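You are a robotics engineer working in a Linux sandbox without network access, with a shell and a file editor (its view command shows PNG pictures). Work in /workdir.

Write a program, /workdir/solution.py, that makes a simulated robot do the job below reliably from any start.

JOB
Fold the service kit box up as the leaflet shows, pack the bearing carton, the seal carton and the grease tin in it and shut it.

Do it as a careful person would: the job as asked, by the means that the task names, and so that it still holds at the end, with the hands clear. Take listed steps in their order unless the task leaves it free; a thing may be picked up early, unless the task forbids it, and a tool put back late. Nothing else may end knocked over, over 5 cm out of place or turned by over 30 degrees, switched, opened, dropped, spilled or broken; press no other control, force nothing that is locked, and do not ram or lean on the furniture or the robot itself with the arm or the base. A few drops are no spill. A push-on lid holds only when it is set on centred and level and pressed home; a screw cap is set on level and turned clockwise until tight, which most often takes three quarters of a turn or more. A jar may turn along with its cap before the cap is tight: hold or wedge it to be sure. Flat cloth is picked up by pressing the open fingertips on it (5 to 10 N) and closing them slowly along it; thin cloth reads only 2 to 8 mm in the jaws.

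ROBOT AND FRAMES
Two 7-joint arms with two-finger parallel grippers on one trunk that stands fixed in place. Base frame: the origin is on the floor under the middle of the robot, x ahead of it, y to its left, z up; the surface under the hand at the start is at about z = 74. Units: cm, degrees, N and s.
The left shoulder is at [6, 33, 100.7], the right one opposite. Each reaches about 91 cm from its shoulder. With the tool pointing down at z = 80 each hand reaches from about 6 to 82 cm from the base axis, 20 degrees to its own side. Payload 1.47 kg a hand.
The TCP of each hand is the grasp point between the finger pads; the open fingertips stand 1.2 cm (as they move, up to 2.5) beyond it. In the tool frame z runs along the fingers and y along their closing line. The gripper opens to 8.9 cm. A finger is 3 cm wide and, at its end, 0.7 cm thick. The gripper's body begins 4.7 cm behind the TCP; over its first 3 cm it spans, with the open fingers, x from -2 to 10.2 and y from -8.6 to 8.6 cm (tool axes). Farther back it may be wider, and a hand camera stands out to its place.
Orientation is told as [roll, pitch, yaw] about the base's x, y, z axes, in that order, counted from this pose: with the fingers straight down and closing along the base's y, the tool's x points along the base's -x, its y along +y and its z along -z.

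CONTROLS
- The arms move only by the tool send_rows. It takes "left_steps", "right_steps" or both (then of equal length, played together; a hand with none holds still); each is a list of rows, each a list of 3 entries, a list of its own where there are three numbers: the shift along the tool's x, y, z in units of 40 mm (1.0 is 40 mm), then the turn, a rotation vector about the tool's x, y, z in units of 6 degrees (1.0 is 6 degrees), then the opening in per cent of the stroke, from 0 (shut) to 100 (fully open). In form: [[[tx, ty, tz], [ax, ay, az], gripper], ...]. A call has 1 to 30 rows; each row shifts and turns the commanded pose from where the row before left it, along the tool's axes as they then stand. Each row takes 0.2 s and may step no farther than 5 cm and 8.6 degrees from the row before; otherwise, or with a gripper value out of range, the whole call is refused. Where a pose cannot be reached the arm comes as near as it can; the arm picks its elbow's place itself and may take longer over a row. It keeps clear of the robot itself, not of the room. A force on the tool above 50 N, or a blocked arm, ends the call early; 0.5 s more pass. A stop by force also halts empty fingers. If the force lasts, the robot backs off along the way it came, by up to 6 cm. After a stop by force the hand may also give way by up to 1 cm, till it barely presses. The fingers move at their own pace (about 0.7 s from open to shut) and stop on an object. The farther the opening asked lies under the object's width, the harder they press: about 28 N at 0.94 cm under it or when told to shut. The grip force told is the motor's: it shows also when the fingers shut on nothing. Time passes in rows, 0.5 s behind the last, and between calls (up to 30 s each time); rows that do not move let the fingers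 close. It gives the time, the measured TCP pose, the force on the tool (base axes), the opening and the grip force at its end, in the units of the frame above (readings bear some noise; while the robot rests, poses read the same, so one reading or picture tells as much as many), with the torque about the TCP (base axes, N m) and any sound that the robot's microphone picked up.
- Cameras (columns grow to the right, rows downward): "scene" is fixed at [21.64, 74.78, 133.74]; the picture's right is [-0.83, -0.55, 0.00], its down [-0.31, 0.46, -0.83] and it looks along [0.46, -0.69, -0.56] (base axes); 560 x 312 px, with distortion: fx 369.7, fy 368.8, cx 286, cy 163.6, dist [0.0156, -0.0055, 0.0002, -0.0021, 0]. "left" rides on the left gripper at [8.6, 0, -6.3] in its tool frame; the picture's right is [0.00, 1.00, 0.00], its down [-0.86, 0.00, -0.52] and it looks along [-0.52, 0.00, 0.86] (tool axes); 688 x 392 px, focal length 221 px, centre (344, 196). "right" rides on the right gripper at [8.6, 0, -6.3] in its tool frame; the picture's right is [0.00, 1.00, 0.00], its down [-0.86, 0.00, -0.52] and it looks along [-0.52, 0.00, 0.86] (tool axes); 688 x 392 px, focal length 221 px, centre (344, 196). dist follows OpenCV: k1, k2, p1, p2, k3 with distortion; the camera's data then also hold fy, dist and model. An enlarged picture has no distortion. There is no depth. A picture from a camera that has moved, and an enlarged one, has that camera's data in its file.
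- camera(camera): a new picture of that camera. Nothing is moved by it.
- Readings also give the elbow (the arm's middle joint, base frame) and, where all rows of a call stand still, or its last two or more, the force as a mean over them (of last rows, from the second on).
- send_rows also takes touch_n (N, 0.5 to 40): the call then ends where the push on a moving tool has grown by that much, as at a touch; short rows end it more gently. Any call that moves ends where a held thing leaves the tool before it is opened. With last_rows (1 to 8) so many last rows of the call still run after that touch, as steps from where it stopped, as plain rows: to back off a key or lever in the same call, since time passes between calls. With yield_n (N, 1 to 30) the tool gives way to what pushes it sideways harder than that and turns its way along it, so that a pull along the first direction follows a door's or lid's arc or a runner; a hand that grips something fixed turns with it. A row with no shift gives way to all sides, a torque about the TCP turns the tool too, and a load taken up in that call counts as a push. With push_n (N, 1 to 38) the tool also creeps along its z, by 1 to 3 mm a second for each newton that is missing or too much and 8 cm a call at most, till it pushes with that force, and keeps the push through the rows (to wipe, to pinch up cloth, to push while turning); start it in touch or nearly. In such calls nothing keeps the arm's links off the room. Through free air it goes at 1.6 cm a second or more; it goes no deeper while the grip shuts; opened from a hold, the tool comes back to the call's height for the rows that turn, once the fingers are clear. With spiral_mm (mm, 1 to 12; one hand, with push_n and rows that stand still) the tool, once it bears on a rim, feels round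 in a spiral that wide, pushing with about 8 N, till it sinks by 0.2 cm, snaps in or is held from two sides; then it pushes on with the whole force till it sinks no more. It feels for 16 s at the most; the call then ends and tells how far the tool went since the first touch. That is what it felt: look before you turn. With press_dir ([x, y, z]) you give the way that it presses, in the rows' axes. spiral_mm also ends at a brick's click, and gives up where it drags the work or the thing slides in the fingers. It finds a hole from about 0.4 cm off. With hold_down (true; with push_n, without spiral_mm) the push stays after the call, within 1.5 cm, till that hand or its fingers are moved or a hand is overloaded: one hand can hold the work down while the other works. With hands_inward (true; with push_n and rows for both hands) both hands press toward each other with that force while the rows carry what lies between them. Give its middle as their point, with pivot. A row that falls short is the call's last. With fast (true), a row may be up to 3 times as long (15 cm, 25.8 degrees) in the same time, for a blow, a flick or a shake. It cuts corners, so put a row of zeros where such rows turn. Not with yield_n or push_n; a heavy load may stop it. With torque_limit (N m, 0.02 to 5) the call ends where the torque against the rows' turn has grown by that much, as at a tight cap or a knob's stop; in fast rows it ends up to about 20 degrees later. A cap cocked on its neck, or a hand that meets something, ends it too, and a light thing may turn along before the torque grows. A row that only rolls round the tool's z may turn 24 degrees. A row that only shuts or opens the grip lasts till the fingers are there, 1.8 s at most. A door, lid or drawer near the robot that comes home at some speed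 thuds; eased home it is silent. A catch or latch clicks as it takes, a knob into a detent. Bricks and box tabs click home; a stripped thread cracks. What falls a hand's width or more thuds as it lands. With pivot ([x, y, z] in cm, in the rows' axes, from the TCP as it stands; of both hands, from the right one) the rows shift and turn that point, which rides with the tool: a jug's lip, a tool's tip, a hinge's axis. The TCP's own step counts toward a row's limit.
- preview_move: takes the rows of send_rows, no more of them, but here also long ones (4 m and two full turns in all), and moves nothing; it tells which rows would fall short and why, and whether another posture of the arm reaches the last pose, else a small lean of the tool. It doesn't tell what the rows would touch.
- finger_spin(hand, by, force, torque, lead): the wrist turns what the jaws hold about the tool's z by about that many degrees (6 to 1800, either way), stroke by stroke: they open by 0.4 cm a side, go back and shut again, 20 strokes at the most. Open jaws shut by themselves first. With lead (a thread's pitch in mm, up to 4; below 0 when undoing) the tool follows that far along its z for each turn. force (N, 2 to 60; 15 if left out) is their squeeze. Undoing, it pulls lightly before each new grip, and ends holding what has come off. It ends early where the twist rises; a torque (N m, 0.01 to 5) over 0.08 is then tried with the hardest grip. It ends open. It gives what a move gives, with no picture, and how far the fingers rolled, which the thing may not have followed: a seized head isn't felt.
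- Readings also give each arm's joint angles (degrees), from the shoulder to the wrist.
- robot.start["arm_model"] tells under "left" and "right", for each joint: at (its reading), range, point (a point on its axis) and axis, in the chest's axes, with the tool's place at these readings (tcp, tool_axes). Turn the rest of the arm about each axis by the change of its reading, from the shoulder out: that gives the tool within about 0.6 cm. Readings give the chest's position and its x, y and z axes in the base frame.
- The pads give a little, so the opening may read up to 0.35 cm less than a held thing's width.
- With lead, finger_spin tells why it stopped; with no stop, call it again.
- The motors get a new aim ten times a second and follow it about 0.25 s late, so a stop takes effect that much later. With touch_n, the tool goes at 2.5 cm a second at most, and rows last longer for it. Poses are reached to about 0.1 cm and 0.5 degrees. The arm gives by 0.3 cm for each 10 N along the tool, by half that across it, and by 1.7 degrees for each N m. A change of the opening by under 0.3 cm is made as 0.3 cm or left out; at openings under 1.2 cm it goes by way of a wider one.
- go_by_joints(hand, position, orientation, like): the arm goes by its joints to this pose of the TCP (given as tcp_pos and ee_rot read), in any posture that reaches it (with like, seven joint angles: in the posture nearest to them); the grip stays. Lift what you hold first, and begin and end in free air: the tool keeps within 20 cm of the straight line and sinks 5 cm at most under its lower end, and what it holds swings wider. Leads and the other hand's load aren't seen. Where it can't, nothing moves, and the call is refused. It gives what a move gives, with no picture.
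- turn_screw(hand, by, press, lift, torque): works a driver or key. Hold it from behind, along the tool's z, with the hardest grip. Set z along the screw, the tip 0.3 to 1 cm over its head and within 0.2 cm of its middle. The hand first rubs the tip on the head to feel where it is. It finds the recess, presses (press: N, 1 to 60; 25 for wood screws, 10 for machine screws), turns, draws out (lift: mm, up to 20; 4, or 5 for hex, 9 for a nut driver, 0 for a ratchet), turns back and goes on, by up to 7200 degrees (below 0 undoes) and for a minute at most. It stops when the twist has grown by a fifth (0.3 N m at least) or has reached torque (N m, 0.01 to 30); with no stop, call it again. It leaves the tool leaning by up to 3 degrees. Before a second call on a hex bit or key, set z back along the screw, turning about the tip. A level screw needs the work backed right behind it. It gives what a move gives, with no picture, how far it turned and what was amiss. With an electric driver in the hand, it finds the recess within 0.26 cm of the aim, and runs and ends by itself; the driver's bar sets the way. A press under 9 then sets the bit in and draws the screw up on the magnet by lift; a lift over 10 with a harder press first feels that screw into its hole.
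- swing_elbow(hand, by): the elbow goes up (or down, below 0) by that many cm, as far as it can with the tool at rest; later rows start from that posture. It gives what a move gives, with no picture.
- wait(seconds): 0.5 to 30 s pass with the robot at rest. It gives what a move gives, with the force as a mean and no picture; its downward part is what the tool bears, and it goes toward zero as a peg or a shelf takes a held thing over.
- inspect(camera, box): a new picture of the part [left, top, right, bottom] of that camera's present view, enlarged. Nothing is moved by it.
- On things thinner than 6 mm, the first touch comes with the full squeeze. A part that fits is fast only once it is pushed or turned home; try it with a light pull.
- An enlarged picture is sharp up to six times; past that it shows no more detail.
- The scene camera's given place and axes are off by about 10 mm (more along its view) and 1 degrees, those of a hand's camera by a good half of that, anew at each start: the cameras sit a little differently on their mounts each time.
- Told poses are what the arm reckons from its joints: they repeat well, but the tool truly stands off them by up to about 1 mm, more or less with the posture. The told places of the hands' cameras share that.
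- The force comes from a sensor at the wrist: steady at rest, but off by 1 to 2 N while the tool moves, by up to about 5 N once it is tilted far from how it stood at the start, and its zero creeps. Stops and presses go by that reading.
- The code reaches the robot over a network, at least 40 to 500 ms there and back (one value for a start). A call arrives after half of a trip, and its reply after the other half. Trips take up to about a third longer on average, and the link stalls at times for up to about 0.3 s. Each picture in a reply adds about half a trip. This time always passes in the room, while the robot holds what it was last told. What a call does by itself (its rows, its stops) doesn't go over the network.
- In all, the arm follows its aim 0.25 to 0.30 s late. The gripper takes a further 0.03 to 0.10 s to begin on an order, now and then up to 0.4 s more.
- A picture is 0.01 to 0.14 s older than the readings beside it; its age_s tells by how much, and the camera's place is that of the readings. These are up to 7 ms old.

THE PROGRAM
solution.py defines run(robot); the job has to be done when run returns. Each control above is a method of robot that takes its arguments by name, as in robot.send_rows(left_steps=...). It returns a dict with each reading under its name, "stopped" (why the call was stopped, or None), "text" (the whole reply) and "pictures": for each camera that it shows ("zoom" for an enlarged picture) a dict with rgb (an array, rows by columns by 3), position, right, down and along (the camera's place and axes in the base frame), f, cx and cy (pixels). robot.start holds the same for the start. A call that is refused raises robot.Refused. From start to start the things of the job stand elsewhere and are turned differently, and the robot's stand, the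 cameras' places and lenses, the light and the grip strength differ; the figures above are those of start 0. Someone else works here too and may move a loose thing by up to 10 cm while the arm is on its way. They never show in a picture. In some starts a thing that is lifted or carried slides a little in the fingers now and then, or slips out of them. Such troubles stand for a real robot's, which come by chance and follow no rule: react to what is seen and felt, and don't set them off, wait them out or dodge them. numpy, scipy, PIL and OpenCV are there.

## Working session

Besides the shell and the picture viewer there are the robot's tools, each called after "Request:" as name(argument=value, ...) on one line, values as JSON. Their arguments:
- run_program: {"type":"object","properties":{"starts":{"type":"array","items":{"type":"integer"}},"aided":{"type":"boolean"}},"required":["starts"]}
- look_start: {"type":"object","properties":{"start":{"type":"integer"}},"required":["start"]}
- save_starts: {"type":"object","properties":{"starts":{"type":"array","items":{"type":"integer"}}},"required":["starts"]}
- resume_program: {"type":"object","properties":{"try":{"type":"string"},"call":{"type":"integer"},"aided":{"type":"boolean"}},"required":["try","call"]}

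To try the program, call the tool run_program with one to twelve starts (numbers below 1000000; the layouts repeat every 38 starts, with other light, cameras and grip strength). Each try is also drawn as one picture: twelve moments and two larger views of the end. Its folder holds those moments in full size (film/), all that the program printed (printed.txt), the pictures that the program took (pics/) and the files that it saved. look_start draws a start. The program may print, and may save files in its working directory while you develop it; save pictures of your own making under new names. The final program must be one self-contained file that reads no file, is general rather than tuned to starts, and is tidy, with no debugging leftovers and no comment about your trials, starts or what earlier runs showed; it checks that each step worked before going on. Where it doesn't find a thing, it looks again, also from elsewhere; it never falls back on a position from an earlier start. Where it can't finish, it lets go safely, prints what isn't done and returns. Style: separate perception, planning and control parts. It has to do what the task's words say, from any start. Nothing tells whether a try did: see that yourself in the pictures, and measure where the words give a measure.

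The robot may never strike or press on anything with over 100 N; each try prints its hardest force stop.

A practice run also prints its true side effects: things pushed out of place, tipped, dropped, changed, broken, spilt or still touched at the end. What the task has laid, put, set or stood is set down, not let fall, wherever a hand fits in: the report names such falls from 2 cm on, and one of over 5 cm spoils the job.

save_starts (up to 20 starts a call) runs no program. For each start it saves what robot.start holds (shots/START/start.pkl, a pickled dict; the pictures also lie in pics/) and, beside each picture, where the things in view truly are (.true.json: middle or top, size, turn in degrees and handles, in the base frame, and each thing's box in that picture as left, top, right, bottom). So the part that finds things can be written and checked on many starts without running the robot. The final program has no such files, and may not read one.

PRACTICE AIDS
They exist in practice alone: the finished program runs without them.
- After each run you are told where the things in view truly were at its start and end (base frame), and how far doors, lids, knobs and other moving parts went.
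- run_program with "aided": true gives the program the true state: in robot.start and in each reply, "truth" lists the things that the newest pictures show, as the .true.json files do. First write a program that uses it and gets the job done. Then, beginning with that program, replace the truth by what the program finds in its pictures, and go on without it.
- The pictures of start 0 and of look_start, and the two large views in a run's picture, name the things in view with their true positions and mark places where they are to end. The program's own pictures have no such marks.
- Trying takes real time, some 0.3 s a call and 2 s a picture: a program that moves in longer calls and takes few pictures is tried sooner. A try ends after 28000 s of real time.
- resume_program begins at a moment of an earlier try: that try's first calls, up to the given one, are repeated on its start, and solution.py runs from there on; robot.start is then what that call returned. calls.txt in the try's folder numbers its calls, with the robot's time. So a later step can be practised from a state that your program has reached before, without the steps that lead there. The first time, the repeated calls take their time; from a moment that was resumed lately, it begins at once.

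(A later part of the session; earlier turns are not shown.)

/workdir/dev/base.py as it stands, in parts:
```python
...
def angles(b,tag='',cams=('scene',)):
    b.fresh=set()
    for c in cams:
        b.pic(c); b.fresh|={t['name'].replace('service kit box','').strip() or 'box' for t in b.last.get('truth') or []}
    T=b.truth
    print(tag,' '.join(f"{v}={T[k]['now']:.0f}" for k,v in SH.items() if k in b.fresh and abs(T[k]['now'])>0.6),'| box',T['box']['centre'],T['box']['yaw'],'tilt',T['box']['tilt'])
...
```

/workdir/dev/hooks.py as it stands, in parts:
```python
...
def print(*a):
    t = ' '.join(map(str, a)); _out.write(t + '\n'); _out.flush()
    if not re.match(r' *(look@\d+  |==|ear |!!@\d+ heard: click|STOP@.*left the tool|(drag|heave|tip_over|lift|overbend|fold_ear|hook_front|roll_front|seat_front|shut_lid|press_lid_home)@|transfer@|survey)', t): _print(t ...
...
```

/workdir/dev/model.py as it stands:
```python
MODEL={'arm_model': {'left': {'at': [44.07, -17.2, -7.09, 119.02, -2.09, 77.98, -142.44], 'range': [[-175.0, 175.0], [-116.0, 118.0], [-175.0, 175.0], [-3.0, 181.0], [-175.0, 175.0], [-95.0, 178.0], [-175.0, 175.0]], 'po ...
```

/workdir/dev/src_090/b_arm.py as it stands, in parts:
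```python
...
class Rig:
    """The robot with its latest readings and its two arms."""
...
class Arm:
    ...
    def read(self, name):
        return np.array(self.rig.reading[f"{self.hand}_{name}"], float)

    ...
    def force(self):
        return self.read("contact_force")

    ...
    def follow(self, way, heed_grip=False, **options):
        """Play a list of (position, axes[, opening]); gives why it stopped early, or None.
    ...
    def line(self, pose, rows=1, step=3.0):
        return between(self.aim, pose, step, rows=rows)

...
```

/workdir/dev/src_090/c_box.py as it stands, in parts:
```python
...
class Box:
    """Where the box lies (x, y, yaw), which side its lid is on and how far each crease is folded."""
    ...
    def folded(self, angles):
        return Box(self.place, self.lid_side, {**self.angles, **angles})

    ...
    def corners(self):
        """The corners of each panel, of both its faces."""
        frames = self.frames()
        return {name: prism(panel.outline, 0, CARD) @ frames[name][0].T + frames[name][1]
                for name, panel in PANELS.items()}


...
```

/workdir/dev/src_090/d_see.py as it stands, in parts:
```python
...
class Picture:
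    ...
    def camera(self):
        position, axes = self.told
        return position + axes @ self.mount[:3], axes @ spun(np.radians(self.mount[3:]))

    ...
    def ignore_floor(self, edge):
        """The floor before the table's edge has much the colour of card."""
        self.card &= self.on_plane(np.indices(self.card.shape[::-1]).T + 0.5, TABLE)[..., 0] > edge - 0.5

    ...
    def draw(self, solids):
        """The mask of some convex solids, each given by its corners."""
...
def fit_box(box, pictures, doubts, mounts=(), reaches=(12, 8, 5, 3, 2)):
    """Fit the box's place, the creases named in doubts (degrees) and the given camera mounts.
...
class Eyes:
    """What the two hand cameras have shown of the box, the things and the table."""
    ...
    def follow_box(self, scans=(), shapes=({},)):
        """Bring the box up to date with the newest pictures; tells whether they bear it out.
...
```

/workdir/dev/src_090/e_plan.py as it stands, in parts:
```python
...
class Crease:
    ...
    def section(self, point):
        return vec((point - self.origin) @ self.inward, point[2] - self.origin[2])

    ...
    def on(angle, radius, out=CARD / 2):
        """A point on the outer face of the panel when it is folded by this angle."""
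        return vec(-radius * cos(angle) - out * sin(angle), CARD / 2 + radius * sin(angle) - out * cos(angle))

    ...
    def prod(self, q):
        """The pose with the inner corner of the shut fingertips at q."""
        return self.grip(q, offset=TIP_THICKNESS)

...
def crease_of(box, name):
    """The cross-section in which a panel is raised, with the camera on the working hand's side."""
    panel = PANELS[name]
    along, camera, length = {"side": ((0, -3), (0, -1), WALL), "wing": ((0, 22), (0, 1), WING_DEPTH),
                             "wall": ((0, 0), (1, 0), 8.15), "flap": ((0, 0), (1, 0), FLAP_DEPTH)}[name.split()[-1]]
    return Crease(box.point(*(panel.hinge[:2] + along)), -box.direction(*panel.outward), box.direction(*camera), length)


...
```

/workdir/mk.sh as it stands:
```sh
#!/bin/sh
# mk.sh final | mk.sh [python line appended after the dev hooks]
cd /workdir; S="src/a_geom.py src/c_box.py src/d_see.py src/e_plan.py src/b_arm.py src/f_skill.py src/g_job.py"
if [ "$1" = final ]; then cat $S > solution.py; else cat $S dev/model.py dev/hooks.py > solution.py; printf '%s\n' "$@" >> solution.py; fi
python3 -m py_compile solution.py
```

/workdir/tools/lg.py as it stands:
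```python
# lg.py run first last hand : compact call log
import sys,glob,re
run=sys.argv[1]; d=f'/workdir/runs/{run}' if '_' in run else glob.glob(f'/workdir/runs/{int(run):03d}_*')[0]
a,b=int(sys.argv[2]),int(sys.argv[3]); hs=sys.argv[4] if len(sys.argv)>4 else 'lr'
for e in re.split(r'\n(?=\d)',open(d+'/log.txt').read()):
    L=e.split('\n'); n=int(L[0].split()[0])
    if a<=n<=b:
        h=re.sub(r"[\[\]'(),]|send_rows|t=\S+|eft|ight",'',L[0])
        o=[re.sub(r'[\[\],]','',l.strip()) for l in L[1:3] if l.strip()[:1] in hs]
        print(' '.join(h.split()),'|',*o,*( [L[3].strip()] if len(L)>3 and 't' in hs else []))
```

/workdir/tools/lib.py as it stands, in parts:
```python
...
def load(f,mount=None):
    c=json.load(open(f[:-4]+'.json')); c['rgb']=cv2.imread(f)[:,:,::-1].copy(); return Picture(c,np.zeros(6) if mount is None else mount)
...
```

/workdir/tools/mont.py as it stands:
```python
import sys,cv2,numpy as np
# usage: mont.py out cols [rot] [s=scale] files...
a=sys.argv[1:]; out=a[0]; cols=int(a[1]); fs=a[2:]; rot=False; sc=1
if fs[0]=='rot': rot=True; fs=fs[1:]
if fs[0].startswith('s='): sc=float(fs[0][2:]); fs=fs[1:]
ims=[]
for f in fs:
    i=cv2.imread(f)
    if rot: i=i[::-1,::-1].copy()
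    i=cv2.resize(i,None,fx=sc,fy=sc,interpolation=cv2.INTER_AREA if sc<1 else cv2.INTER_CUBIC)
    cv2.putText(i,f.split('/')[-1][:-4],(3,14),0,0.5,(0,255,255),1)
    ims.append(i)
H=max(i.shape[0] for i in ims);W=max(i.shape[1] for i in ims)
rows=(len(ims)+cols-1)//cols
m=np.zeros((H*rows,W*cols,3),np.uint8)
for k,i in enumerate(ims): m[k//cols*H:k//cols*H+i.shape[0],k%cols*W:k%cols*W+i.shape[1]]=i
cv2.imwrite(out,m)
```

```bash
cd /workdir; sed -n '/^class Eyes/,$p' src/d_see.py
```

```text
class Eyes:
    """What the two hand cameras have shown of the box, the things and the table."""

    def __init__(self, robot):
        self.robot = robot
        self.mounts = {hand: np.zeros(6) for hand in HANDS}
        self.pictures = [Picture(robot.start["pictures"][hand], self.mounts[hand]) for hand in HANDS]
        self.box, self.things = None, {}
        self.clear, self.edge = None, 0.0
        self.fixed = set()

    def take(self, hands=HANDS):
        self.pictures = [Picture(self.robot.camera(camera=hand)["pictures"][hand], self.mounts[hand]) for hand in hands]
        for picture in self.pictures:
            picture.ignore_floor(self.edge)
        return self.pictures

    def find_blank(self, pictures):
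        """Find the flat blank, and learn from it how the cameras sit. Tells whether all pictures agree."""
        edge = Ground(pictures).edge
        for picture in pictures:
            picture.ignore_floor(edge)
        ground, fits = Ground(pictures), []
        for lid_side in (1, -1):
            box = Box((0, 0, 0), lid_side)
            for mount in self.mounts.values():
                mount[:] = 0
            box, good, bad = fit_box(box.at(ground.places(box, range(-90, 90, 5))), pictures, {},
                                     list(self.mounts.values()), (14, 12, 8, 5, 3, 2, 2))
            fits.append((good - bad, good, bad, box, [mount.copy() for mount in self.mounts.values()]))
        _, good, bad, self.box, mounts = max(fits, key=lambda fit: fit[0])
        for mount, value in zip(self.mounts.values(), mounts):
            mount[:] = value
        return good > 100 and bad < 0.2 * good

    def map_table(self, pictures):
        self.find_things(pictures)
        ground = Ground(pictures)
        self.clear, self.edge = ground.clear(self.box, self.things.values()), ground.edge

    def find_things(self, pictures):
        found = {kind.name: find_thing(kind, pictures) for kind in KINDS}
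        found = {name: thing for name, thing in found.items() if thing}
        self.things.update(found)
        return found

    def follow_box(self, scans=(), shapes=({},)):
        """Bring the box up to date with the newest pictures; tells whether they bear it out.

        Scans are (crease, lowest, highest angle); shapes are sets of crease angles to choose from."""
        pictures, known = self.pictures, self.box
        doubts = {name: 4.0 for name, angle in known.angles.items() if angle and "ear" not in name and name not in self.fixed}
        doubts.update({name: 12.0 for name in [*shapes[0], *(scan[0] for scan in scans)]})

        def fitted(box):
            for _ in range(2 if scans else 1):
                for name, low, high in scans:
                    box = box.folded({name: scan_crease(box, name, pictures, low, high)})
                box, good, bad = fit_box(box, pictures, doubts, reaches=(16, 10, 6, 3, 2))
            return box, good, bad

        for search in (False, True):
            start = known.at(Ground(pictures).places(known, known.place[2] + np.arange(-40, 41, 4))) if search else known
            box, good, bad = max((fitted(start.folded(shape)) for shape in shapes), key=lambda fit: fit[1] - 2 * fit[2])
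            self.agreement = good, bad
            if good > 30 and bad < 0.35 * good:
                self.box = box
                return True
        return False

    def expect(self, angles, fixed=False):
        """Take creases to stand at these angles; fixed ones are no longer fitted."""
        self.box = self.box.folded(angles)
        self.fixed |= set(angles) if fixed else set()

    def measure_ear(self, name):
        self.box = self.box.folded({name: scan_ear(self.box, name, self.pictures)})
```

```bash
cd /workdir; python - <<'E'
import glob,re
for d,want in (('runs/090_start127',(299,304,310,315,320,321,326,343,350)),('runs/091_start127',(291,297,299,300,306,324))):
    cams=[int(l.split()[0]) for l in open(d+'/calls.txt') if 'camera' in l]
    pics=sorted(glob.glob(d+'/pics/*.png'),key=lambda p:int(p.split('/')[-1].split('_')[0]))[3:]
    print(len(cams),len(pics),[(c,p.split('/')[-1]) for c,p in zip(cams,pics) if c in want])
E
sed -n 270,306p src/d_see.py; python tools/lg.py 91 292 306 lt
```

```text
118 118 [(299, '343_right.png'), (304, '348_left.png'), (310, '355_left.png'), (315, '360_left.png'), (320, '365_left.png'), (321, '366_right.png'), (326, '371_left.png'), (343, '389_left.png'), (350, '397_left.png')]
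68 68 [(291, '335_left.png'), (297, '341_left.png'), (300, '344_left.png'), (306, '351_left.png'), (324, '370_left.png')]
    _, centre, yaw = min(patches, key=lambda patch: patch[0])
    yaw = max(yaw, yaw + 180, key=lambda yaw: from_walls(centre + vec(cos(yaw), sin(yaw), 0)))
    return Thing(kind, centre, yaw, on_edge=True)


def scan_crease(box, name, pictures, low, high):
    """The angle of one crease at which the box covers most card and least table."""
    evidence = [np.float32(picture.card) - picture.table for picture in pictures]

    def score(angle):
        solids = box.folded({name: angle}).corners().values()
        return sum(shown[picture.draw(solids) > 0].sum() for picture, shown in zip(pictures, evidence))

    return max(np.arange(low, high + 1, 4.0), key=score)


def scan_ear(box, name, pictures):
    """The angle at which an ear best explains card over the table, a shaded face and a dark cut edge."""
    flat = RIMS[name][0]
    rim = flat[(np.abs(flat[:, 0]) > 11.8) & (np.abs(flat[:, 1]) > EAR_V + 0.8)] + UP * CARD / 2
    angles, scores = np.arange(-64, 101, 4.0), 0
    frames = [box.folded({name: angle}).frames()[name] for angle in angles]
    solids = [prism(PANELS[name].outline, 0, CARD) @ matrix.T + shift for matrix, shift in frames]
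    edges = np.array([rim @ matrix.T + shift for matrix, shift in frames])
    for picture in pictures:
        red, _, blue = cv2.split(picture.rgb)
        free = picture.draw(corners for other, corners in box.corners().items() if other != name) == 0
        shade = np.clip(0.75 - red / np.median(red[picture.card]), -0.45, 0.35) * (red > 1.25 * blue + 3)
        evidence = free * (np.float32(picture.card) - picture.table) + shade
        pixel = np.linalg.norm(solids[-1].mean(0) - picture.camera()[0]) / picture.focal
        disc = cv2.getStructuringElement(cv2.MORPH_ELLIPSE, (11, 11))
        dark = 1 - red / (cv2.morphologyEx(red, cv2.MORPH_CLOSE, disc) + 10)
        dark *= cv2.dilate(np.uint8(picture.card), np.ones((5, 5))) * ~picture.table * (cv2.blur(red, (9, 9)) > 30)
        scores += 5 * np.sqrt(sample(cv2.GaussianBlur(dark, (0, 0), 1.2), picture.project(edges))).mean(1)
        scores += pixel ** 2 * np.array([evidence[picture.draw([solid]) > 0].sum() for solid in solids])
    return angles[np.argmax(scores)]

292 l 2 | l p=51.99 25.71 94.02 r=0.2 -0.1 -90.0 F=0.1 -0.2 0.3 w=6.96 j=4 1 5 121 0 58 99 [52.3   5.76  2.82] fS=87 nS=90 fFE=81 nFE=82 fBE=84 nBE=80 FW=21
293 go_by_joints l 0 | l p=51.57 18.78 85.97 r=15.2 0.0 -177.3 F=0.1 -0.4 0.4 w=6.96 j=-7 8 20 128 18 41 2 [52.3   5.76  2.82] fS=87 nS=90 fFE=81 nFE=82 fBE=84 nBE=80 FW=21
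294 l 27 | l p=51.83 10.7 84.23 r=15.1 0.0 -177.2 F=0.0 1.3 0.0 w=7.0 j=1 15 21 124 14 37 13 [52.32  5.76  2.81] fS=86 nS=88 fFE=89 nFE=89 fBE=84 nBE=80 FW=88 WT=6 IW=5
295 l 3 | l p=51.63 13.66 85.72 r=15.2 0.0 -177.2 F=0.1 -0.4 0.4 w=6.96 j=-2 11 20 126 16 39 9 [52.32  5.76  2.81] fS=86 nS=88 fFE=82 nFE=83 fBE=84 nBE=80 FW=42
296 l 3 | l p=51.71 16.41 89.0 r=15.2 0.1 -177.2 F=0.0 -0.4 0.5 w=0.0 j=-4 6 19 126 18 45 6 [52.32  5.76  2.81] fS=86 nS=88 fFE=82 nFE=83 fBE=84 nBE=80 FW=42
298 l 2 | l p=51.7 16.45 88.96 r=15.2 0.3 -177.2 F=0.1 -0.3 0.3 w=8.88 j=-4 6 19 126 18 45 6 [52.32  5.76  2.81] fS=86 nS=88 fFE=82 nFE=83 fBE=84 nBE=80 FW=42
299 go_by_joints l 0 | l p=52.2 25.43 94.03 r=-0.1 -0.1 -89.8 F=0.1 -0.1 0.3 w=8.88 j=-2 2 12 120 0 59 100 [52.32  5.76  2.81] fS=86 nS=88 fFE=82 nFE=83 fBE=84 nBE=80 FW=42
301 l 2 | l p=52.22 25.44 93.97 r=-0.1 0.0 -89.9 F=0.1 -0.3 0.3 w=0.0 j=-2 2 12 120 0 59 100 [52.32  5.76  2.81] fS=86 nS=88 fFE=82 nFE=83 fBE=84 nBE=80 FW=42
302 go_by_joints l 0 | l p=51.28 20.89 86.36 r=0.0 0.0 -177.0 F=0.1 -0.4 0.4 w=0.0 j=16 8 -1 126 0 46 18 [52.32  5.76  2.81] fS=86 nS=88 fFE=82 nFE=83 fBE=84 nBE=80 FW=42
303 l 25 | l p=51.86 10.64 79.58 r=-0.1 -0.1 -177.2 F=-0.6 0.5 6.9 w=0.0 j=23 22 3 119 -2 40 30 [52.32  5.76  2.81] fS=90 nS=90 fFE=91 nFE=90 fBE=84 nBE=80 FW=91 WT=98 IW=12
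304 l 12 | l p=51.28 20.83 84.31 r=0.2 0.1 -177.2 F=0.2 0.1 0.6 w=0.0 j=15 10 0 127 0 43 18 [52.32  5.76  2.81] fS=89 nS=89 fFE=84 nFE=84 fBE=84 nBE=80 FW=38 WT=37
305 l 4 | l p=51.5 16.38 89.04 r=0.1 0.1 -177.2 F=0.1 -0.4 0.6 w=0.0 j=18 8 2 121 0 51 23 [52.32  5.76  2.81] fS=89 nS=89 fFE=84 nFE=84 fBE=84 nBE=80 FW=38 WT=37
```

```bash
cd /workdir; A=runs/090_start127/pics; B=runs/091_start127/pics; python tools/mont.py v/m.png 2 $A/355_left.png $A/360_left.png $B/341_left.png $B/351_left.png
cat > solution.py <<'E'
def run(robot):
    s = robot.start
    print({k: s[k] for k in s if k.startswith('left_') and 'elbow' not in k})
    print(s.get('stopped'))
    r = robot.camera(camera='left')
    for t in r.get('truth') or []:
        if 'box' in t['name']: print(t['name'][15:], t.get('now'), t.get('centre'))
E
```

```text
(no output)
```

View /workdir/v/m.png

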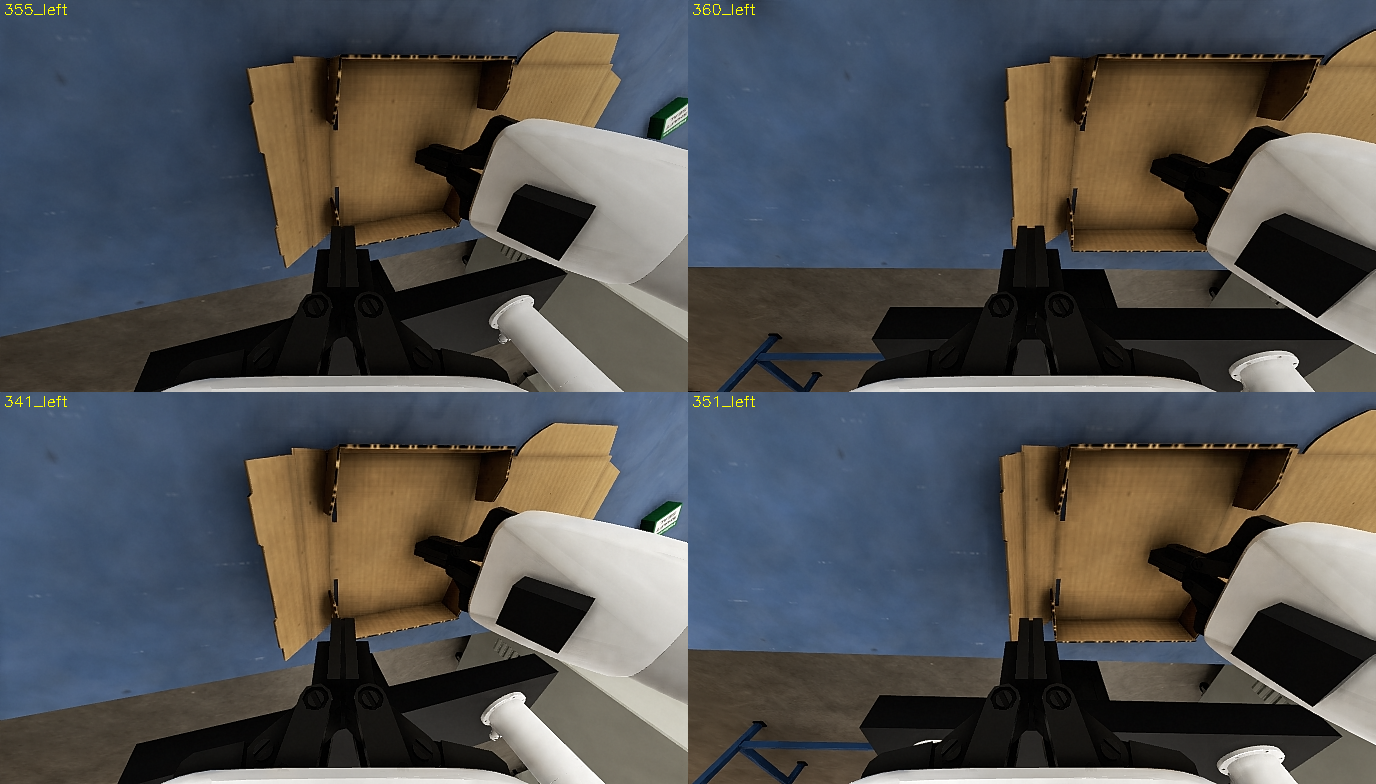

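Request:
resume_program(try="090_start127", call=312, aided=true)

```text
start 127: the program ran to its end; ended at 544 s after 1 calls; force stops 1, the hardest at 50 N; side effects: kit box is still touched; picture: runs/092_start127/film.png
truly, at the start (base frame, cm): service kit box middle [52.0, 4.1, 74.1], turned -160.0 degrees; bearing carton middle [74.5, -26.9, 74.8], turned -159.0 degrees; service kit box inside top [52.1, 3.9, 74.3], turned -160.0 degrees; seal carton middle [54.2, -39.5, 74.8], turned 130.0 degrees; grease tin middle [67.9, 38.0, 74.9], turned -82.0 degrees; service kit box lid flap middle [62.1, -22.9, 74.1], turned to 0.0 degrees (shut 90.0, open 0.0); service kit box right lid wing middle [49.5, -18.1, 74.1], turned to 0.0 degrees (shut 90.0, open 0.0); service kit box inner wall middle [47.0, 17.7, 74.1], turned to 0.0 degrees (shut 90.0, open 0.0); service kit box wall top middle [47.7, 15.6, 74.1], turned to 0.0 degrees (shut 90.0, open 0.0); service kit box lid middle [58.9, -14.3, 74.1], turned to 0.0 degrees (shut 90.0, open 0.0); service kit box front wall middle [48.5, 13.5, 74.1], turned to -0.0 degrees (shut 90.0, open 0.0); service kit box left front ear middle [58.8, 17.4, 74.1], turned to 0.0 degrees (shut 90.0, open 0.0); service kit box right front ear middle [38.1, 9.7, 74.1], turned to 0.0 degrees (shut 90.0, open 0.0); service kit box left lid wing middle [68.5, -11.1, 74.1], turned to 0.0 degrees (shut 90.0, open 0.0); service kit box right back ear middle [45.2, -9.2, 74.1], turned to 0.0 degrees (shut 90.0, open 0.0); service kit box back wall middle [55.5, -5.4, 74.1], turned to -0.0 degrees (shut 90.0, open 0.0)
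truly, at the end (base frame, cm): service kit box middle [52.2, 4.2, 74.1], turned -179.0 degrees; bearing carton middle [74.5, -26.9, 74.8], turned -159.0 degrees; service kit box inside top [52.2, 4.0, 74.3], turned -179.0 degrees; seal carton middle [54.2, -39.5, 74.8], turned 130.0 degrees; grease tin middle [67.9, 38.0, 74.9], turned -82.0 degrees; service kit box inner wall middle [52.1, 17.0, 78.5], turned to 1.3 degrees (shut 90.0, open 0.0); service kit box wall top middle [52.1, 15.5, 76.9], turned to 1.3 degrees (shut 90.0, open 0.0); service kit box back wall middle [52.3, -5.9, 74.2], turned to 0.1 degrees (shut 90.0, open 0.0); service kit box front wall middle [52.1, 13.8, 75.4], turned to 41.8 degrees (shut 90.0, open 0.0); service kit box left side middle [61.4, 4.3, 76.1], turned to 87.8 degrees (shut 90.0, open 0.0); service kit box right side middle [43.0, 4.1, 76.1], turned to 88.6 degrees (shut 90.0, open 0.0); service kit box left back ear middle [59.3, -3.9, 76.1], turned to 80.3 degrees (shut 90.0, open 0.0); service kit box right back ear middle [45.2, -4.0, 76.1], turned to 81.0 degrees (shut 90.0, open 0.0); service kit box right front ear middle [45.3, 12.2, 76.1], turned to 84.5 degrees (shut 90.0, open 0.0); service kit box left front ear middle [59.0, 12.3, 76.1], turned to 83.8 degrees (shut 90.0, open 0.0); service kit box lid middle [52.4, -15.4, 74.2], turned to -0.1 degrees (shut 90.0, open 0.0)
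truly, parts that move: service kit box lid flap turns from 90 (shut) to 0 (open) degrees: 0 at the start, 0 to 0 on the way, 0 at the end; service kit box right lid wing turns from 90 (shut) to 0 (open) degrees: 0 at the start, 0 to 3 on the way, 1.4 at the end; service kit box inner wall turns from 90 (shut) to 0 (open) degrees: 0 at the start, 0 to 5.3 on the way, 1.3 at the end; service kit box wall top turns from 90 (shut) to 0 (open) degrees: 0 at the start, 0 to 6.6 on the way, 1.3 at the end; service kit box lid turns from 90 (shut) to 0 (open) degrees: 0 at the start, -0.2 to 1 on the way, -0.1 at the end; service kit box front wall turns from 90 (shut) to 0 (open) degrees: -0 at the start, -0 to 87.6 on the way, 41.8 at the end; service kit box left front ear turns from 90 (shut) to 0 (open) degrees: 0 at the start, -78.9 to 158.1 on the way, 83.8 at the end; service kit box right front ear turns from 90 (shut) to 0 (open) degrees: 0 at the start, -78.9 to 159.1 on the way, 84.5 at the end
{'left_tcp_pos': [51.93, 16.67, 83.77], 'left_ee_rot': [-0.1, -0.3, -179.2], 'left_contact_force': [-0.2, -0.2, 0.3], 'left_ft_torque': [0.02, -0.03, 0.01], 'left_width': 0.0, 'left_grasp_force': 0.1, 'left_joint angles': [17.5, 13.7, 2.1, 122.7, -0.7, 43.9, 20.8]}
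stopped in row 11 (left hand): the force on the tool passed its limit at 50 N (the readings are from after the stop); the commanded pose is now the measured one
 None [52.2, 4.2, 74.1]
 inside None None
 inner wall 1.3 [52.1, 17.0, 78.5]
 wall top 1.3 [52.1, 15.4, 77.0]
 back wall 0.1 [52.3, -5.9, 74.2]
 front wall 42.3 [52.1, 13.8, 75.4]
 left side 87.8 [61.4, 4.3, 76.1]
 right side 88.6 [43.0, 4.1, 76.1]
 left back ear 80.3 [59.3, -3.9, 76.1]
 right back ear 81.0 [45.2, -4.0, 76.1]
 right front ear 84.9 [45.2, 12.2, 76.1]
 left front ear 84.2 [59.0, 12.3, 76.1]
 lid -0.1 [52.3, -15.4, 74.2]
```

```bash
cd /workdir; cat tools/lib.py | head -30; ./mk.sh final; cat > /tmp/rp.py <<'E'
import sys,pickle,json,cv2,numpy as np
sys.path.insert(0,'/workdir')
import solution as S
def pic(path,mount):
    d=json.load(open(path[:-4]+'.json')); d['rgb']=cv2.imread(path)[:,:,::-1].copy(); return d
print(json.load(open('runs/090_start127/pics/355_left.json')))
st=pickle.load(open('runs/091_start127/look0291.pkl','rb'))[10]
print(st['place'],st['angles'],st['edge'])
E
python /tmp/rp.py
grep -h -A2 "^lift@.* FW" runs/0[5-9]*/dev.txt | grep -o "look@.*" | grep -o "BAD\|FW=[0-9-]*/[0-9]*" | tr '\n' ' '
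```

```text
import sys,json,pickle,glob,time
exec(''.join(open(f'/workdir/src/{n}.py').read() for n in ('a_geom','c_box','d_see','e_plan','b_arm')))
def load(f,mount=None):
    c=json.load(open(f[:-4]+'.json')); c['rgb']=cv2.imread(f)[:,:,::-1].copy(); return Picture(c,np.zeros(6) if mount is None else mount)
POSES=json.load(open('/workdir/tools/poses.json'))
def true_box(s):
    x,y,a=POSES[str(s%38)]; return Box((x,y,wrap(a,180)),1 if abs(wrap(a))<90 else -1)
def overlay(p,box,s=2,reach=3):
    im=cv2.resize(p.rgb.astype(np.uint8)[:,:,::-1],None,fx=s,fy=s,interpolation=cv2.INTER_CUBIC)
    fr=box.frames()
    for n,pn in PANELS.items():
        c=prism(pn.outline,CARD,CARD)[:len(pn.outline)]@fr[n][0].T+fr[n][1]
        cv2.polylines(im,[np.rint(8*np.clip(p.project(c)*s-0.5,-3e4,3e4)).astype(np.int32)],True,(0,255,0),1,cv2.LINE_AA,3)
    return im
{'position': [60.5, 18.42, 95.2], 'right': [0.0113, -0.9655, 0.2603], 'down': [-0.8592, 0.1238, 0.4966], 'along': [-0.5116, -0.2293, -0.8281], 'f': 220.9, 'cx': 344.0, 'cy': 196.0, 'age_s': 0.028}
[52.20110318  5.46089338  2.75455329] {'base': 0.0, 'front wall': np.float64(21.372383364865335), 'wall top': 0.0, 'inner wall': 0.0, 'back wall': 0.0, 'lid': 0.0, 'flap': 0.0, 'far side': np.float64(86.22846755721376), 'far front ear': np.float64(80.0), 'far back ear': np.float64(88.0), 'far wing': 0.0, 'far tab': 0.0, 'near side': np.float64(89.76003012894314), 'near front ear': np.float64(80.0), 'near back ear': np.float64(88.0), 'near wing': 0.0, 'near tab': 0.0} 35.5
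FW=41/42 FW=40/42 FW=41/42 FW=42/42 FW=42/42 FW=44/41 FW=42/42 FW=43/41 FW=43/41 FW=42/41 FW=45/42 FW=43/40 FW=38/41 FW=44/42 FW=41/42 FW=43/41 FW=41/42 FW=39/42 FW=44/42 FW=42/42 FW=46/41 FW=41/42 FW=41/41 FW=41/41 FW=42/42 FW=40/42 FW=42/42 FW=41/42 FW=43/42 FW=44/42 FW=44/41 FW=43/42 FW=39/41 FW=42/42 FW=39/42 FW=43/42 FW=43/42 FW=43/40 FW=42/42 FW=41/42 FW=41/41 FW=39/43 FW=40/42 FW=44/41 FW=38/42 FW=42/42 FW=41/42 FW=43/43 FW=42/41 BAD FW=21/42 FW=41/42 FW=45/42 FW=41/42 FW=42/42 FW=42/42 BAD FW=20/41 FW=40/41 FW=42/42 FW=40/42 FW=42/42 FW=42/42 FW=40/41 FW=43/42 FW=43/42 FW=42/42 FW=41/41 FW=40/42 FW=42/42 FW=43/43 FW=42/42 FW=41/41 FW=44/42 FW=42/42 FW=41/42 FW=43/43 FW=42/42 FW=42/42 BAD FW=22/42 FW=42/42 FW=43/42 FW=41/42 BAD FW=21/42 FW=42/42 
```

```bash
cd /workdir; sed -n 1,162p src/d_see.py
```

```text
# ======================================================================
# Perception
# ======================================================================

def sample(image, pixels):
    """Read an image at pixel places; outside it reads zero."""
    pixels = np.clip(pixels - 0.5, -9, 9999).astype(np.float32)
    grid = pixels if pixels.ndim == 3 else pixels[None]
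    return cv2.remap(image.astype(np.float32), grid[..., 0], grid[..., 1], cv2.INTER_LINEAR).reshape(pixels.shape[:-1])


def balanced(rgb, table=(73, 96, 130)):
    """A picture with most of its colour cast taken out, going by the blue of the table."""
    r, g, b = cv2.split(rgb)
    blue = (b > 1.3 * r + 10) & (b > 1.1 * g)
    gain = (table / np.median(rgb[blue] + 0.5, axis=0)) ** 0.6 if blue.mean() > 0.05 else np.ones(3)
    return rgb * np.float32(gain / gain.mean())


class Picture:
    """A hand camera's picture with its colour classes. The mount is that camera's correction."""

    def __init__(self, data, mount):
        self.mount = mount
        self.told = np.array(data["position"], float), np.column_stack([data[k] for k in ("right", "down", "along")])
        self.focal, self.centre = data["f"], vec(data["cx"], data["cy"])
        self.rgb = balanced(np.asarray(data["rgb"], np.float32))
        r, g, b = cv2.split(cv2.GaussianBlur(self.rgb, (0, 0), 0.6))
        self.table = (b > 1.2 * r + 4) & (b > 1.08 * g)
        self.card = (r > 30) & (b < 0.72 * r) & (b > 0.33 * g) & (g > 0.6 * r) & (g < 0.95 * r)
        self.blueness = b - 0.5 * r

    def camera(self):
        position, axes = self.told
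        return position + axes @ self.mount[:3], axes @ spun(np.radians(self.mount[3:]))

    def project(self, points):
        position, axes = self.camera()
        local = (points - position) @ axes
        return self.centre + self.focal * local[..., :2] / np.maximum(local[..., 2:], 0.05)

    def on_plane(self, pixels, z):
        position, axes = self.camera()
        rays = (pixels - self.centre) / self.focal @ axes[:, :2].T + axes[:, 2]
        return position + rays * (z - position[2]) / np.minimum(rays[..., 2:], -1e-3)

    def ignore_floor(self, edge):
        """The floor before the table's edge has much the colour of card."""
        self.card &= self.on_plane(np.indices(self.card.shape[::-1]).T + 0.5, TABLE)[..., 0] > edge - 0.5

    def blobs(self, kind):
        """The pixels of each patch of this kind's colour: under more or less glare, with its label, with its dark sides."""
        white = self.rgb.min(2)
        shades = [kind.colour(*cv2.split(self.rgb - glare * white[..., None])) for glare in (0, 0.4, 0.7)]
        patches = [(shade, np.uint8(shade), 5) for shade in shades]
        if not kind.round:
            label = cv2.dilate(np.uint8(white > np.maximum(0.72 * self.rgb.max(2), 50)), np.ones((3, 3))) > self.table
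            patches += [(shades[1], cv2.morphologyEx(np.uint8(shades[0] | more), cv2.MORPH_OPEN, np.ones((size, size))), 1)
                        for more, size in ((label, 3), (~(self.table | self.card), 4))]
        for coloured, mask, gap in patches:
            count, labels = cv2.connectedComponents(cv2.dilate(mask, np.ones((gap, gap))))
            for label in np.nonzero(np.bincount(labels[coloured & (mask > 0)], minlength=count) > 25)[0]:
                yield np.argwhere((labels == label) & (mask > 0))[:, ::-1] + 0.5

    def draw(self, solids):
        """The mask of some convex solids, each given by its corners."""
        mask = np.zeros(self.card.shape, np.uint8)
        for corners in solids:
            hull = cv2.convexHull(np.rint(8 * np.clip(self.project(corners) - 0.5, -3e4, 3e4)).astype(np.int32))
            cv2.fillConvexPoly(mask, hull, 1, shift=3)
        return mask


class Outline:
    """The box's outline as a picture should show it, matched with the edges between card and table."""

    def __init__(self, box, picture, reach):
        self.picture = picture
        names, points, pixels, normals = self.expected(box)
        steps = np.arange(-reach - 4, reach + 4.1, 0.5)
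        line = pixels[:, None] + normals[:, None] * steps[:, None]
        blue, table, card = (sample(image, line) for image in (picture.blueness, picture.table, picture.card))
        inside, outside, middle = blue[:, 4:-12], blue[:, 12:-4], slice(8, -8)
        fitting = (table[:, 13:-3] > 0.9) & (card[:, :-16] + card[:, 4:-12] > 0.9) & (inside < 0.4 * outside)
        rise = (blue[:, 9:-7] - blue[:, 7:-9]) * fitting / (1 + (steps[middle] / reach) ** 2)
        best, rows = rise.argmax(1), np.arange(len(rise))
        around = (rows[:, None], best[:, None] + np.arange(4, 13))
        level = (blue[around] - blue[around][:, :1]) / np.maximum(blue[around][:, -1:] - blue[around][:, :1], 1)
        offset = steps[middle][best] + 1.9 - 0.5 * np.clip(level, 0, 1).sum(1)
        found = rise[rows, best] > 3
        centre = len(steps) // 2
        wrong = ~found & ((table[:, centre - 6] > 0.9) | (card[:, centre + 6] > 0.9))
        self.found, self.wrong = int(found.sum()), int(wrong.sum())
        self.names, self.points, self.normals = names[found], points[found], normals[found]
        self.edges = (pixels * normals).sum(1)[found] + offset[found]

    def expected(self, box):
        """Points on the box's outline: their panels, flat places, pixels and outward directions."""
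        picture, frames, corners = self.picture, box.frames(), box.corners()
        eye, axes = picture.camera()
        parts = []
        for name, (flat, normals) in RIMS.items():
            matrix, shift = frames[name]
            view = (eye - shift) @ matrix - flat - UP * CARD / 2
            flat = flat + UP * CARD * ((view[:, 2] > 0) != ((view * normals).sum(1) > 0))[:, None]
            world = flat @ matrix.T + shift
            pixels = picture.project(world)
            across = (picture.project(world + 0.05 * np.cross(UP, normals) @ matrix.T) - pixels)[:, ::-1] * (1, -1)
            across /= np.linalg.norm(across, axis=1, keepdims=True) + 1e-9
            inner = picture.project(world + (corners[name].mean(0) - world) * 0.05)
            across *= np.sign(((pixels - inner) * across).sum(1, keepdims=True))
            ahead = ((world - eye) @ axes[:, 2] > 3) & (np.abs(pixels - picture.centre) < picture.centre - 6).all(1)
            parts.append((np.full(len(flat), name)[ahead], flat[ahead], pixels[ahead], across[ahead]))
        names, points, pixels, normals = map(np.concatenate, zip(*parts))
        names, points, pixels, normals = (np.concatenate([a, b]) for a, b in zip(
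            (names, points, pixels, normals), (["base"], [vec(0, 0, 0)], [vec(-99, -99)], [vec(1, 0)])))
        mask = picture.draw(corners.values())
        free = sample(mask, pixels + 2 * normals) + sample(mask, pixels + 5 * normals) < 0.5
        return names[free], points[free], pixels[free], normals[free]

    def misses(self, frames):
        """How many pixels each matched point lies off its edge."""
        world = np.zeros_like(self.points)
        for name in set(self.names):
            own = self.names == name
            world[own] = self.points[own] @ frames[name][0].T + frames[name][1]
        return (self.picture.project(world) * self.normals).sum(1) - self.edges


def fit_box(box, pictures, doubts, mounts=(), reaches=(12, 8, 5, 3, 2)):
    """Fit the box's place, the creases named in doubts (degrees) and the given camera mounts.

    Gives the box, the number of outline points that agree with it and the number that do not."""
    names = list(doubts)
    prior = np.concatenate([box.place, [box.angles[name] for name in names], np.zeros(6 * len(mounts))])
    spread = np.concatenate([(2, 2, 5), list(doubts.values()), np.full(6 * len(mounts), 0.6)])
    values = np.concatenate([prior[:3 + len(names)], *mounts])

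    def apply(values):
        for mount, part in zip(mounts, values[3 + len(names):].reshape(-1, 6)):
            mount[:] = part
        return box.at(values[:3]).folded(dict(zip(names, values[3:])))

    def misses(values):
        frames = apply(values).frames()
        return np.concatenate([outline.misses(frames) for outline in outlines])

    for reach in reaches:
        outlines = [Outline(apply(values), picture, reach) for picture in pictures]
        error = misses(values)
        slopes = np.array([(misses(values + 1e-3 * one) - error) / 1e-3 for one in np.eye(len(values))]).T
        change = np.zeros(len(values))
        for width in np.geomspace(reach, 0.25 * reach, 6):
            weighted = slopes.T / (1 + ((error + slopes @ change) / width) ** 2) ** 2
            change = np.linalg.solve(weighted @ slopes + np.diag(spread ** -2.0),
                                     (prior - values) / spread ** 2 - weighted @ error)
        values = values + change
    close = int((np.abs(misses(values)) < 1.2).sum())
    return apply(values), close, sum(outline.found + outline.wrong for outline in outlines) - close
```

```bash
cd /workdir; cat > /tmp/rp.py <<'E'
exec(open('/workdir/tools/lib.py').read())
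st=pickle.load(open('runs/091_start127/look0291.pkl','rb'))[10]
for f,place in (('runs/090_start127/pics/355_left.png',(52.1,3.9,0.9)),('runs/091_start127/pics/341_left.png',st['place'])):
    p=load(f,st['mounts']['left']); p.ignore_floor(st['edge'])
    box=Box(place,st['ls'],st['angles'])
    ev=np.float32(p.card)-p.table
    print([(int(a),int(ev[p.draw(box.folded({'front wall':a}).corners().values())>0].sum())) for a in np.arange(2,75,8.)])
    e=Eyes.__new__(Eyes); e.pictures=[p]; e.box=box; e.fixed=set()
    print(e.follow_box([('front wall',2,74)]),e.agreement,e.box.place.round(2),round(e.box.angles['front wall']))
    doubts={'far side':4.,'near side':4.,'front wall':12.}
    for a in (10,20,30,42,55,70):
        b,g,bad=fit_box(box.folded({'front wall':a}),[p],doubts,reaches=(16,10,6,3,2)); print('  ',a,round(b.angles['front wall']),g,bad,b.place.round(2))
E
python /tmp/rp.py
```

```text
[(2, 40455), (10, 40581), (18, 40387), (26, 39723), (34, 38450), (42, 36480), (50, 34329), (58, 31949), (66, 30070), (74, 28081)]
False (100, 42) [52.1  3.9  0.9] 21
   10 32 119 23 [52.12  5.28  0.79]
   20 32 123 18 [52.14  5.32  0.81]
   30 32 119 22 [52.13  5.32  0.8 ]
   42 32 121 22 [52.13  5.32  0.79]
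   55 33 122 20 [52.13  5.37  0.83]
   70 70 91 39 [52.2   5.34  0.74]
[(2, 41449), (10, 41475), (18, 41819), (26, 42614), (34, 43930), (42, 43462), (50, 40990), (58, 38173), (66, 35394), (74, 32502)]
False (100, 40) [52.2   5.46  2.75] 21
   10 33 118 22 [52.24  5.19  2.86]
   20 33 121 20 [52.24  5.19  2.86]
   30 33 120 21 [52.24  5.22  2.91]
   42 33 122 22 [52.24  5.23  2.88]
   55 34 121 22 [52.24  5.26  2.9 ]
   70 34 121 19 [52.23  5.3   2.92]
```

```bash
cd /workdir; cat > solution.py <<'E'
import numpy as np
def run(robot):
    s = robot.start
    def show(r, tag):
        T = {t['name'][16:]: t for t in robot.camera(camera='left').get('truth') or [] if 'box' in t['name']}
        print(tag, r['left_tcp_pos'], r['left_contact_force'], r['right_tcp_pos'], r['right_contact_force'], (r.get('stopped') or '')[:40],
              T.get('', {}).get('centre'), [(n, T[n].get('now')) for n in ('front wall', 'wall top', 'inner wall', 'left side', 'right side', 'left front ear', 'right front ear') if n in T])
    show(s, 'start'); print(s['left_ee_rot'], s['left_joint angles'], s['left_elbow'], s['right_elbow'], s['right_ee_rot'])
E
```

```text
(no output)
```

Request:
resume_program(try="090_start127", call=311, aided=true)

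```text
start 127: the program ran to its end; ended at 541 s after 1 calls; force stops 0; side effects: kit box is still touched; picture: runs/093_start127/film.png
truly, at the start (base frame, cm): service kit box middle [52.0, 4.1, 74.1], turned -160.0 degrees; bearing carton middle [74.5, -26.9, 74.8], turned -159.0 degrees; service kit box inside top [52.1, 3.9, 74.3], turned -160.0 degrees; seal carton middle [54.2, -39.5, 74.8], turned 130.0 degrees; grease tin middle [67.9, 38.0, 74.9], turned -82.0 degrees; service kit box lid flap middle [62.1, -22.9, 74.1], turned to 0.0 degrees (shut 90.0, open 0.0); service kit box right lid wing middle [49.5, -18.1, 74.1], turned to 0.0 degrees (shut 90.0, open 0.0); service kit box inner wall middle [47.0, 17.7, 74.1], turned to 0.0 degrees (shut 90.0, open 0.0); service kit box wall top middle [47.7, 15.6, 74.1], turned to 0.0 degrees (shut 90.0, open 0.0); service kit box lid middle [58.9, -14.3, 74.1], turned to 0.0 degrees (shut 90.0, open 0.0); service kit box front wall middle [48.5, 13.5, 74.1], turned to -0.0 degrees (shut 90.0, open 0.0); service kit box left front ear middle [58.8, 17.4, 74.1], turned to 0.0 degrees (shut 90.0, open 0.0); service kit box right front ear middle [38.1, 9.7, 74.1], turned to 0.0 degrees (shut 90.0, open 0.0); service kit box left lid wing middle [68.5, -11.1, 74.1], turned to 0.0 degrees (shut 90.0, open 0.0); service kit box right back ear middle [45.2, -9.2, 74.1], turned to 0.0 degrees (shut 90.0, open 0.0); service kit box back wall middle [55.5, -5.4, 74.1], turned to -0.0 degrees (shut 90.0, open 0.0)
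truly, at the end (base frame, cm): service kit box middle [52.2, 5.9, 74.1], turned -179.0 degrees; bearing carton middle [74.5, -26.9, 74.8], turned -159.0 degrees; service kit box inside top [52.2, 5.7, 74.3], turned -179.0 degrees; seal carton middle [54.2, -39.5, 74.8], turned 130.0 degrees; grease tin middle [67.9, 38.0, 74.9], turned -82.0 degrees; service kit box back wall middle [52.3, -4.2, 74.1], turned to 0.0 degrees (shut 90.0, open 0.0); service kit box inner wall middle [52.1, 18.8, 78.4], turned to 1.0 degrees (shut 90.0, open 0.0); service kit box right back ear middle [45.3, -2.3, 76.1], turned to 81.1 degrees (shut 90.0, open 0.0); service kit box left back ear middle [59.4, -2.2, 76.1], turned to 80.4 degrees (shut 90.0, open 0.0); service kit box right side middle [43.0, 5.8, 76.1], turned to 88.9 degrees (shut 90.0, open 0.0); service kit box left side middle [61.4, 6.0, 76.1], turned to 88.0 degrees (shut 90.0, open 0.0); service kit box wall top middle [52.1, 17.2, 76.9], turned to 0.9 degrees (shut 90.0, open 0.0); service kit box front wall middle [52.1, 15.5, 75.4], turned to 41.7 degrees (shut 90.0, open 0.0); service kit box right front ear middle [45.3, 13.9, 76.1], turned to 84.5 degrees (shut 90.0, open 0.0); service kit box left front ear middle [59.0, 14.1, 76.1], turned to 83.5 degrees (shut 90.0, open 0.0); service kit box lid middle [52.4, -13.7, 74.1], turned to -0.0 degrees (shut 90.0, open 0.0)
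truly, parts that move: service kit box lid flap turns from 90 (shut) to 0 (open) degrees: 0 at the start, 0 to 0 on the way, 0 at the end; service kit box right lid wing turns from 90 (shut) to 0 (open) degrees: 0 at the start, 0 to 3 on the way, 1.4 at the end; service kit box inner wall turns from 90 (shut) to 0 (open) degrees: 0 at the start, 0 to 5.3 on the way, 1 at the end; service kit box wall top turns from 90 (shut) to 0 (open) degrees: 0 at the start, 0 to 6.6 on the way, 0.9 at the end; service kit box lid turns from 90 (shut) to 0 (open) degrees: 0 at the start, 0 to 1 on the way, -0 at the end; service kit box front wall turns from 90 (shut) to 0 (open) degrees: -0 at the start, -0 to 87.6 on the way, 41.7 at the end; service kit box left front ear turns from 90 (shut) to 0 (open) degrees: 0 at the start, -78.9 to 158.1 on the way, 83.5 at the end; service kit box right front ear turns from 90 (shut) to 0 (open) degrees: 0 at the start, -78.9 to 159.1 on the way, 84.5 at the end
start [51.89, 21.44, 86.1] [0.2, -0.2, 0.2] [52.21, 2.39, 77.05] [0.7, -0.5, 29.3]  [52.2, 5.9, 74.1] [('front wall', 41.7), ('wall top', 0.9), ('inner wall', 1.0), ('left side', 88.0), ('right side', 88.9), ('left front ear', 83.5), ('right front ear', 84.5)]
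[0.0, -0.2, -179.2] [13.9, 8.9, 0.2, 124.8, 0.1, 46.5, 14.8] [15.39, 30.6, 128.8] [26.0, -27.39, 122.0] [0.0, -22.0, 90.8]
```

```bash
cd /workdir; cat > dev/probe_hook.py <<'E'

def run(robot):
    robot.start.update({k: v for k, v in MODEL.items() if k not in robot.start})
    rig = Rig(robot); arm = rig.arms['left']
    box = Box((52.13, 5.35, 0.8), -1, {'front wall': 35})
    crease, rest = crease_of(box, "front wall"), 35
    start = crease.prod(crease.on(rest, 7.3) - (1.2, 0))
    print(start[0].round(2), arm.aim[0])
    def show(tag, stopped):
        T = {t['name'][16:]: t for t in robot.camera(camera='left').get('truth') or [] if 'box' in t['name']}
        print(tag, 'tip', crease.section(arm.tip).round(2), 'F', arm.force[1:], 'hold', rig.arms['right'].force[1:], (stopped or '')[:30], T[''].get('centre')[1],
              [T[n].get('now') for n in ('front wall', 'wall top', 'inner wall') if n in T])
    way = arm.line(start, 4) + [crease.prod(crease.on(angle, 7.3)) for angle in np.r_[np.arange(rest, 90, 8), 90]]
    for n in (5, 1, 1, 1, 1, 1, 1):
        part, way = way[:n], way[n:]
        stopped = arm.follow(part); show(n, stopped)
        if stopped: break
E
cat src/a_geom.py src/c_box.py src/d_see.py src/e_plan.py src/b_arm.py dev/model.py dev/probe_hook.py > solution.py; grep -n "TIP_\|def tip_length" -A1 src/a_geom.py | head -30
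```

```text
18:TIP_THICKNESS = 0.6
19:TIP_HALF_WIDTH = 1.5
20-
--
73:def tip_length(opening):
74-    """How far the fingertips stand beyond the TCP at this opening."""
```

Request:
resume_program(try="090_start127", call=311, aided=true)

```text
start 127: the program ran to its end; ended at 548 s after 14 calls; force stops 0; side effects: kit box is still touched; kit box inner is still touched; picture: runs/094_start127/film.png
truly, at the start (base frame, cm): service kit box middle [52.0, 4.1, 74.1], turned -160.0 degrees; bearing carton middle [74.5, -26.9, 74.8], turned -159.0 degrees; service kit box inside top [52.1, 3.9, 74.3], turned -160.0 degrees; seal carton middle [54.2, -39.5, 74.8], turned 130.0 degrees; grease tin middle [67.9, 38.0, 74.9], turned -82.0 degrees; service kit box lid flap middle [62.1, -22.9, 74.1], turned to 0.0 degrees (shut 90.0, open 0.0); service kit box right lid wing middle [49.5, -18.1, 74.1], turned to 0.0 degrees (shut 90.0, open 0.0); service kit box inner wall middle [47.0, 17.7, 74.1], turned to 0.0 degrees (shut 90.0, open 0.0); service kit box wall top middle [47.7, 15.6, 74.1], turned to 0.0 degrees (shut 90.0, open 0.0); service kit box lid middle [58.9, -14.3, 74.1], turned to 0.0 degrees (shut 90.0, open 0.0); service kit box front wall middle [48.5, 13.5, 74.1], turned to -0.0 degrees (shut 90.0, open 0.0); service kit box left front ear middle [58.8, 17.4, 74.1], turned to 0.0 degrees (shut 90.0, open 0.0); service kit box right front ear middle [38.1, 9.7, 74.1], turned to 0.0 degrees (shut 90.0, open 0.0); service kit box left lid wing middle [68.5, -11.1, 74.1], turned to 0.0 degrees (shut 90.0, open 0.0); service kit box right back ear middle [45.2, -9.2, 74.1], turned to 0.0 degrees (shut 90.0, open 0.0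); service kit box back wall middle [55.5, -5.4, 74.1], turned to -0.0 degrees (shut 90.0, open 0.0)
truly, at the end (base frame, cm): service kit box middle [52.3, 5.8, 74.1], turned -180.0 degrees; bearing carton middle [74.5, -26.9, 74.8], turned -159.0 degrees; service kit box inside top [52.3, 5.6, 74.3], turned -180.0 degrees; seal carton middle [54.2, -39.5, 74.8], turned 130.0 degrees; grease tin middle [67.9, 38.0, 74.9], turned -82.0 degrees; service kit box inner wall middle [52.2, 14.4, 80.5], turned to 5.6 degrees (shut 90.0, open 0.0); service kit box wall top middle [52.2, 14.5, 78.3], turned to 6.2 degrees (shut 90.0, open 0.0); service kit box back wall middle [52.3, -4.3, 74.2], turned to 0.1 degrees (shut 90.0, open 0.0); service kit box front wall middle [52.2, 14.2, 76.0], turned to 81.7 degrees (shut 90.0, open 0.0); service kit box right back ear middle [45.2, -2.4, 76.1], turned to 81.1 degrees (shut 90.0, open 0.0); service kit box left back ear middle [59.4, -2.4, 76.1], turned to 80.4 degrees (shut 90.0, open 0.0); service kit box right side middle [43.1, 5.7, 76.1], turned to 88.5 degrees (shut 90.0, open 0.0); service kit box left side middle [61.5, 5.8, 76.1], turned to 87.7 degrees (shut 90.0, open 0.0); service kit box right front ear middle [45.4, 13.6, 76.1], turned to 88.7 degrees (shut 90.0, open 0.0); service kit box left front ear middle [59.1, 13.7, 76.1], turned to 88.6 degrees (shut 90.0, open 0.0); service kit box lid middle [52.3, -13.9, 74.2], turned to -0.1 degrees (shut 90.0, open 0.0)
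truly, parts that move: service kit box lid flap turns from 90 (shut) to 0 (open) degrees: 0 at the start, 0 to 0 on the way, 0 at the end; service kit box right lid wing turns from 90 (shut) to 0 (open) degrees: 0 at the start, 0 to 0 on the way, 0 at the end; service kit box inner wall turns from 90 (shut) to 0 (open) degrees: 0 at the start, 0 to 12.8 on the way, 5.6 at the end; service kit box wall top turns from 90 (shut) to 0 (open) degrees: 0 at the start, 0 to 12.9 on the way, 6.2 at the end; service kit box lid turns from 90 (shut) to 0 (open) degrees: 0 at the start, -0.1 to 0 on the way, -0.1 at the end; service kit box front wall turns from 90 (shut) to 0 (open) degrees: -0 at the start, -0 to 81.7 on the way, 81.7 at the end; service kit box left front ear turns from 90 (shut) to 0 (open) degrees: 0 at the start, 0 to 88.6 on the way, 88.6 at the end; service kit box right front ear turns from 90 (shut) to 0 (open) degrees: 0 at the start, 0 to 88.7 on the way, 88.7 at the end
[51.91 21.36 80.64] [51.89 21.44 86.1 ]
5 tip [-7.71  4.84] F [17.4 16.5] hold [-2.3 29. ]  5.8 [38.9, 3.2, 3.3]
1 tip [-6.67  5.55] F [10. 13.] hold [-2.4 29. ]  5.8 [38.4, 12.9, 12.8]
1 tip [-5.7   6.21] F [ 6.9 11.6] hold [-2.3 29.1]  5.8 [47.4, 12.4, 12.3]
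1 tip [-4.56  6.81] F [4.1 9.8] hold [-2.4 29.5]  5.8 [58.0, 11.1, 10.6]
1 tip [-3.71  7.15] F [2.5 7. ] hold [-2.3 29.4]  5.8 [66.9, 9.1, 8.5]
1 tip [-2.66  7.33] F [1.7 4.5] hold [-2.4 29.5]  5.8 [74.4, 6.3, 5.7]
1 tip [-1.65  7.43] F [1.3 3.1] hold [-2.5 29.6]  5.8 [81.7, 6.2, 5.6]
```

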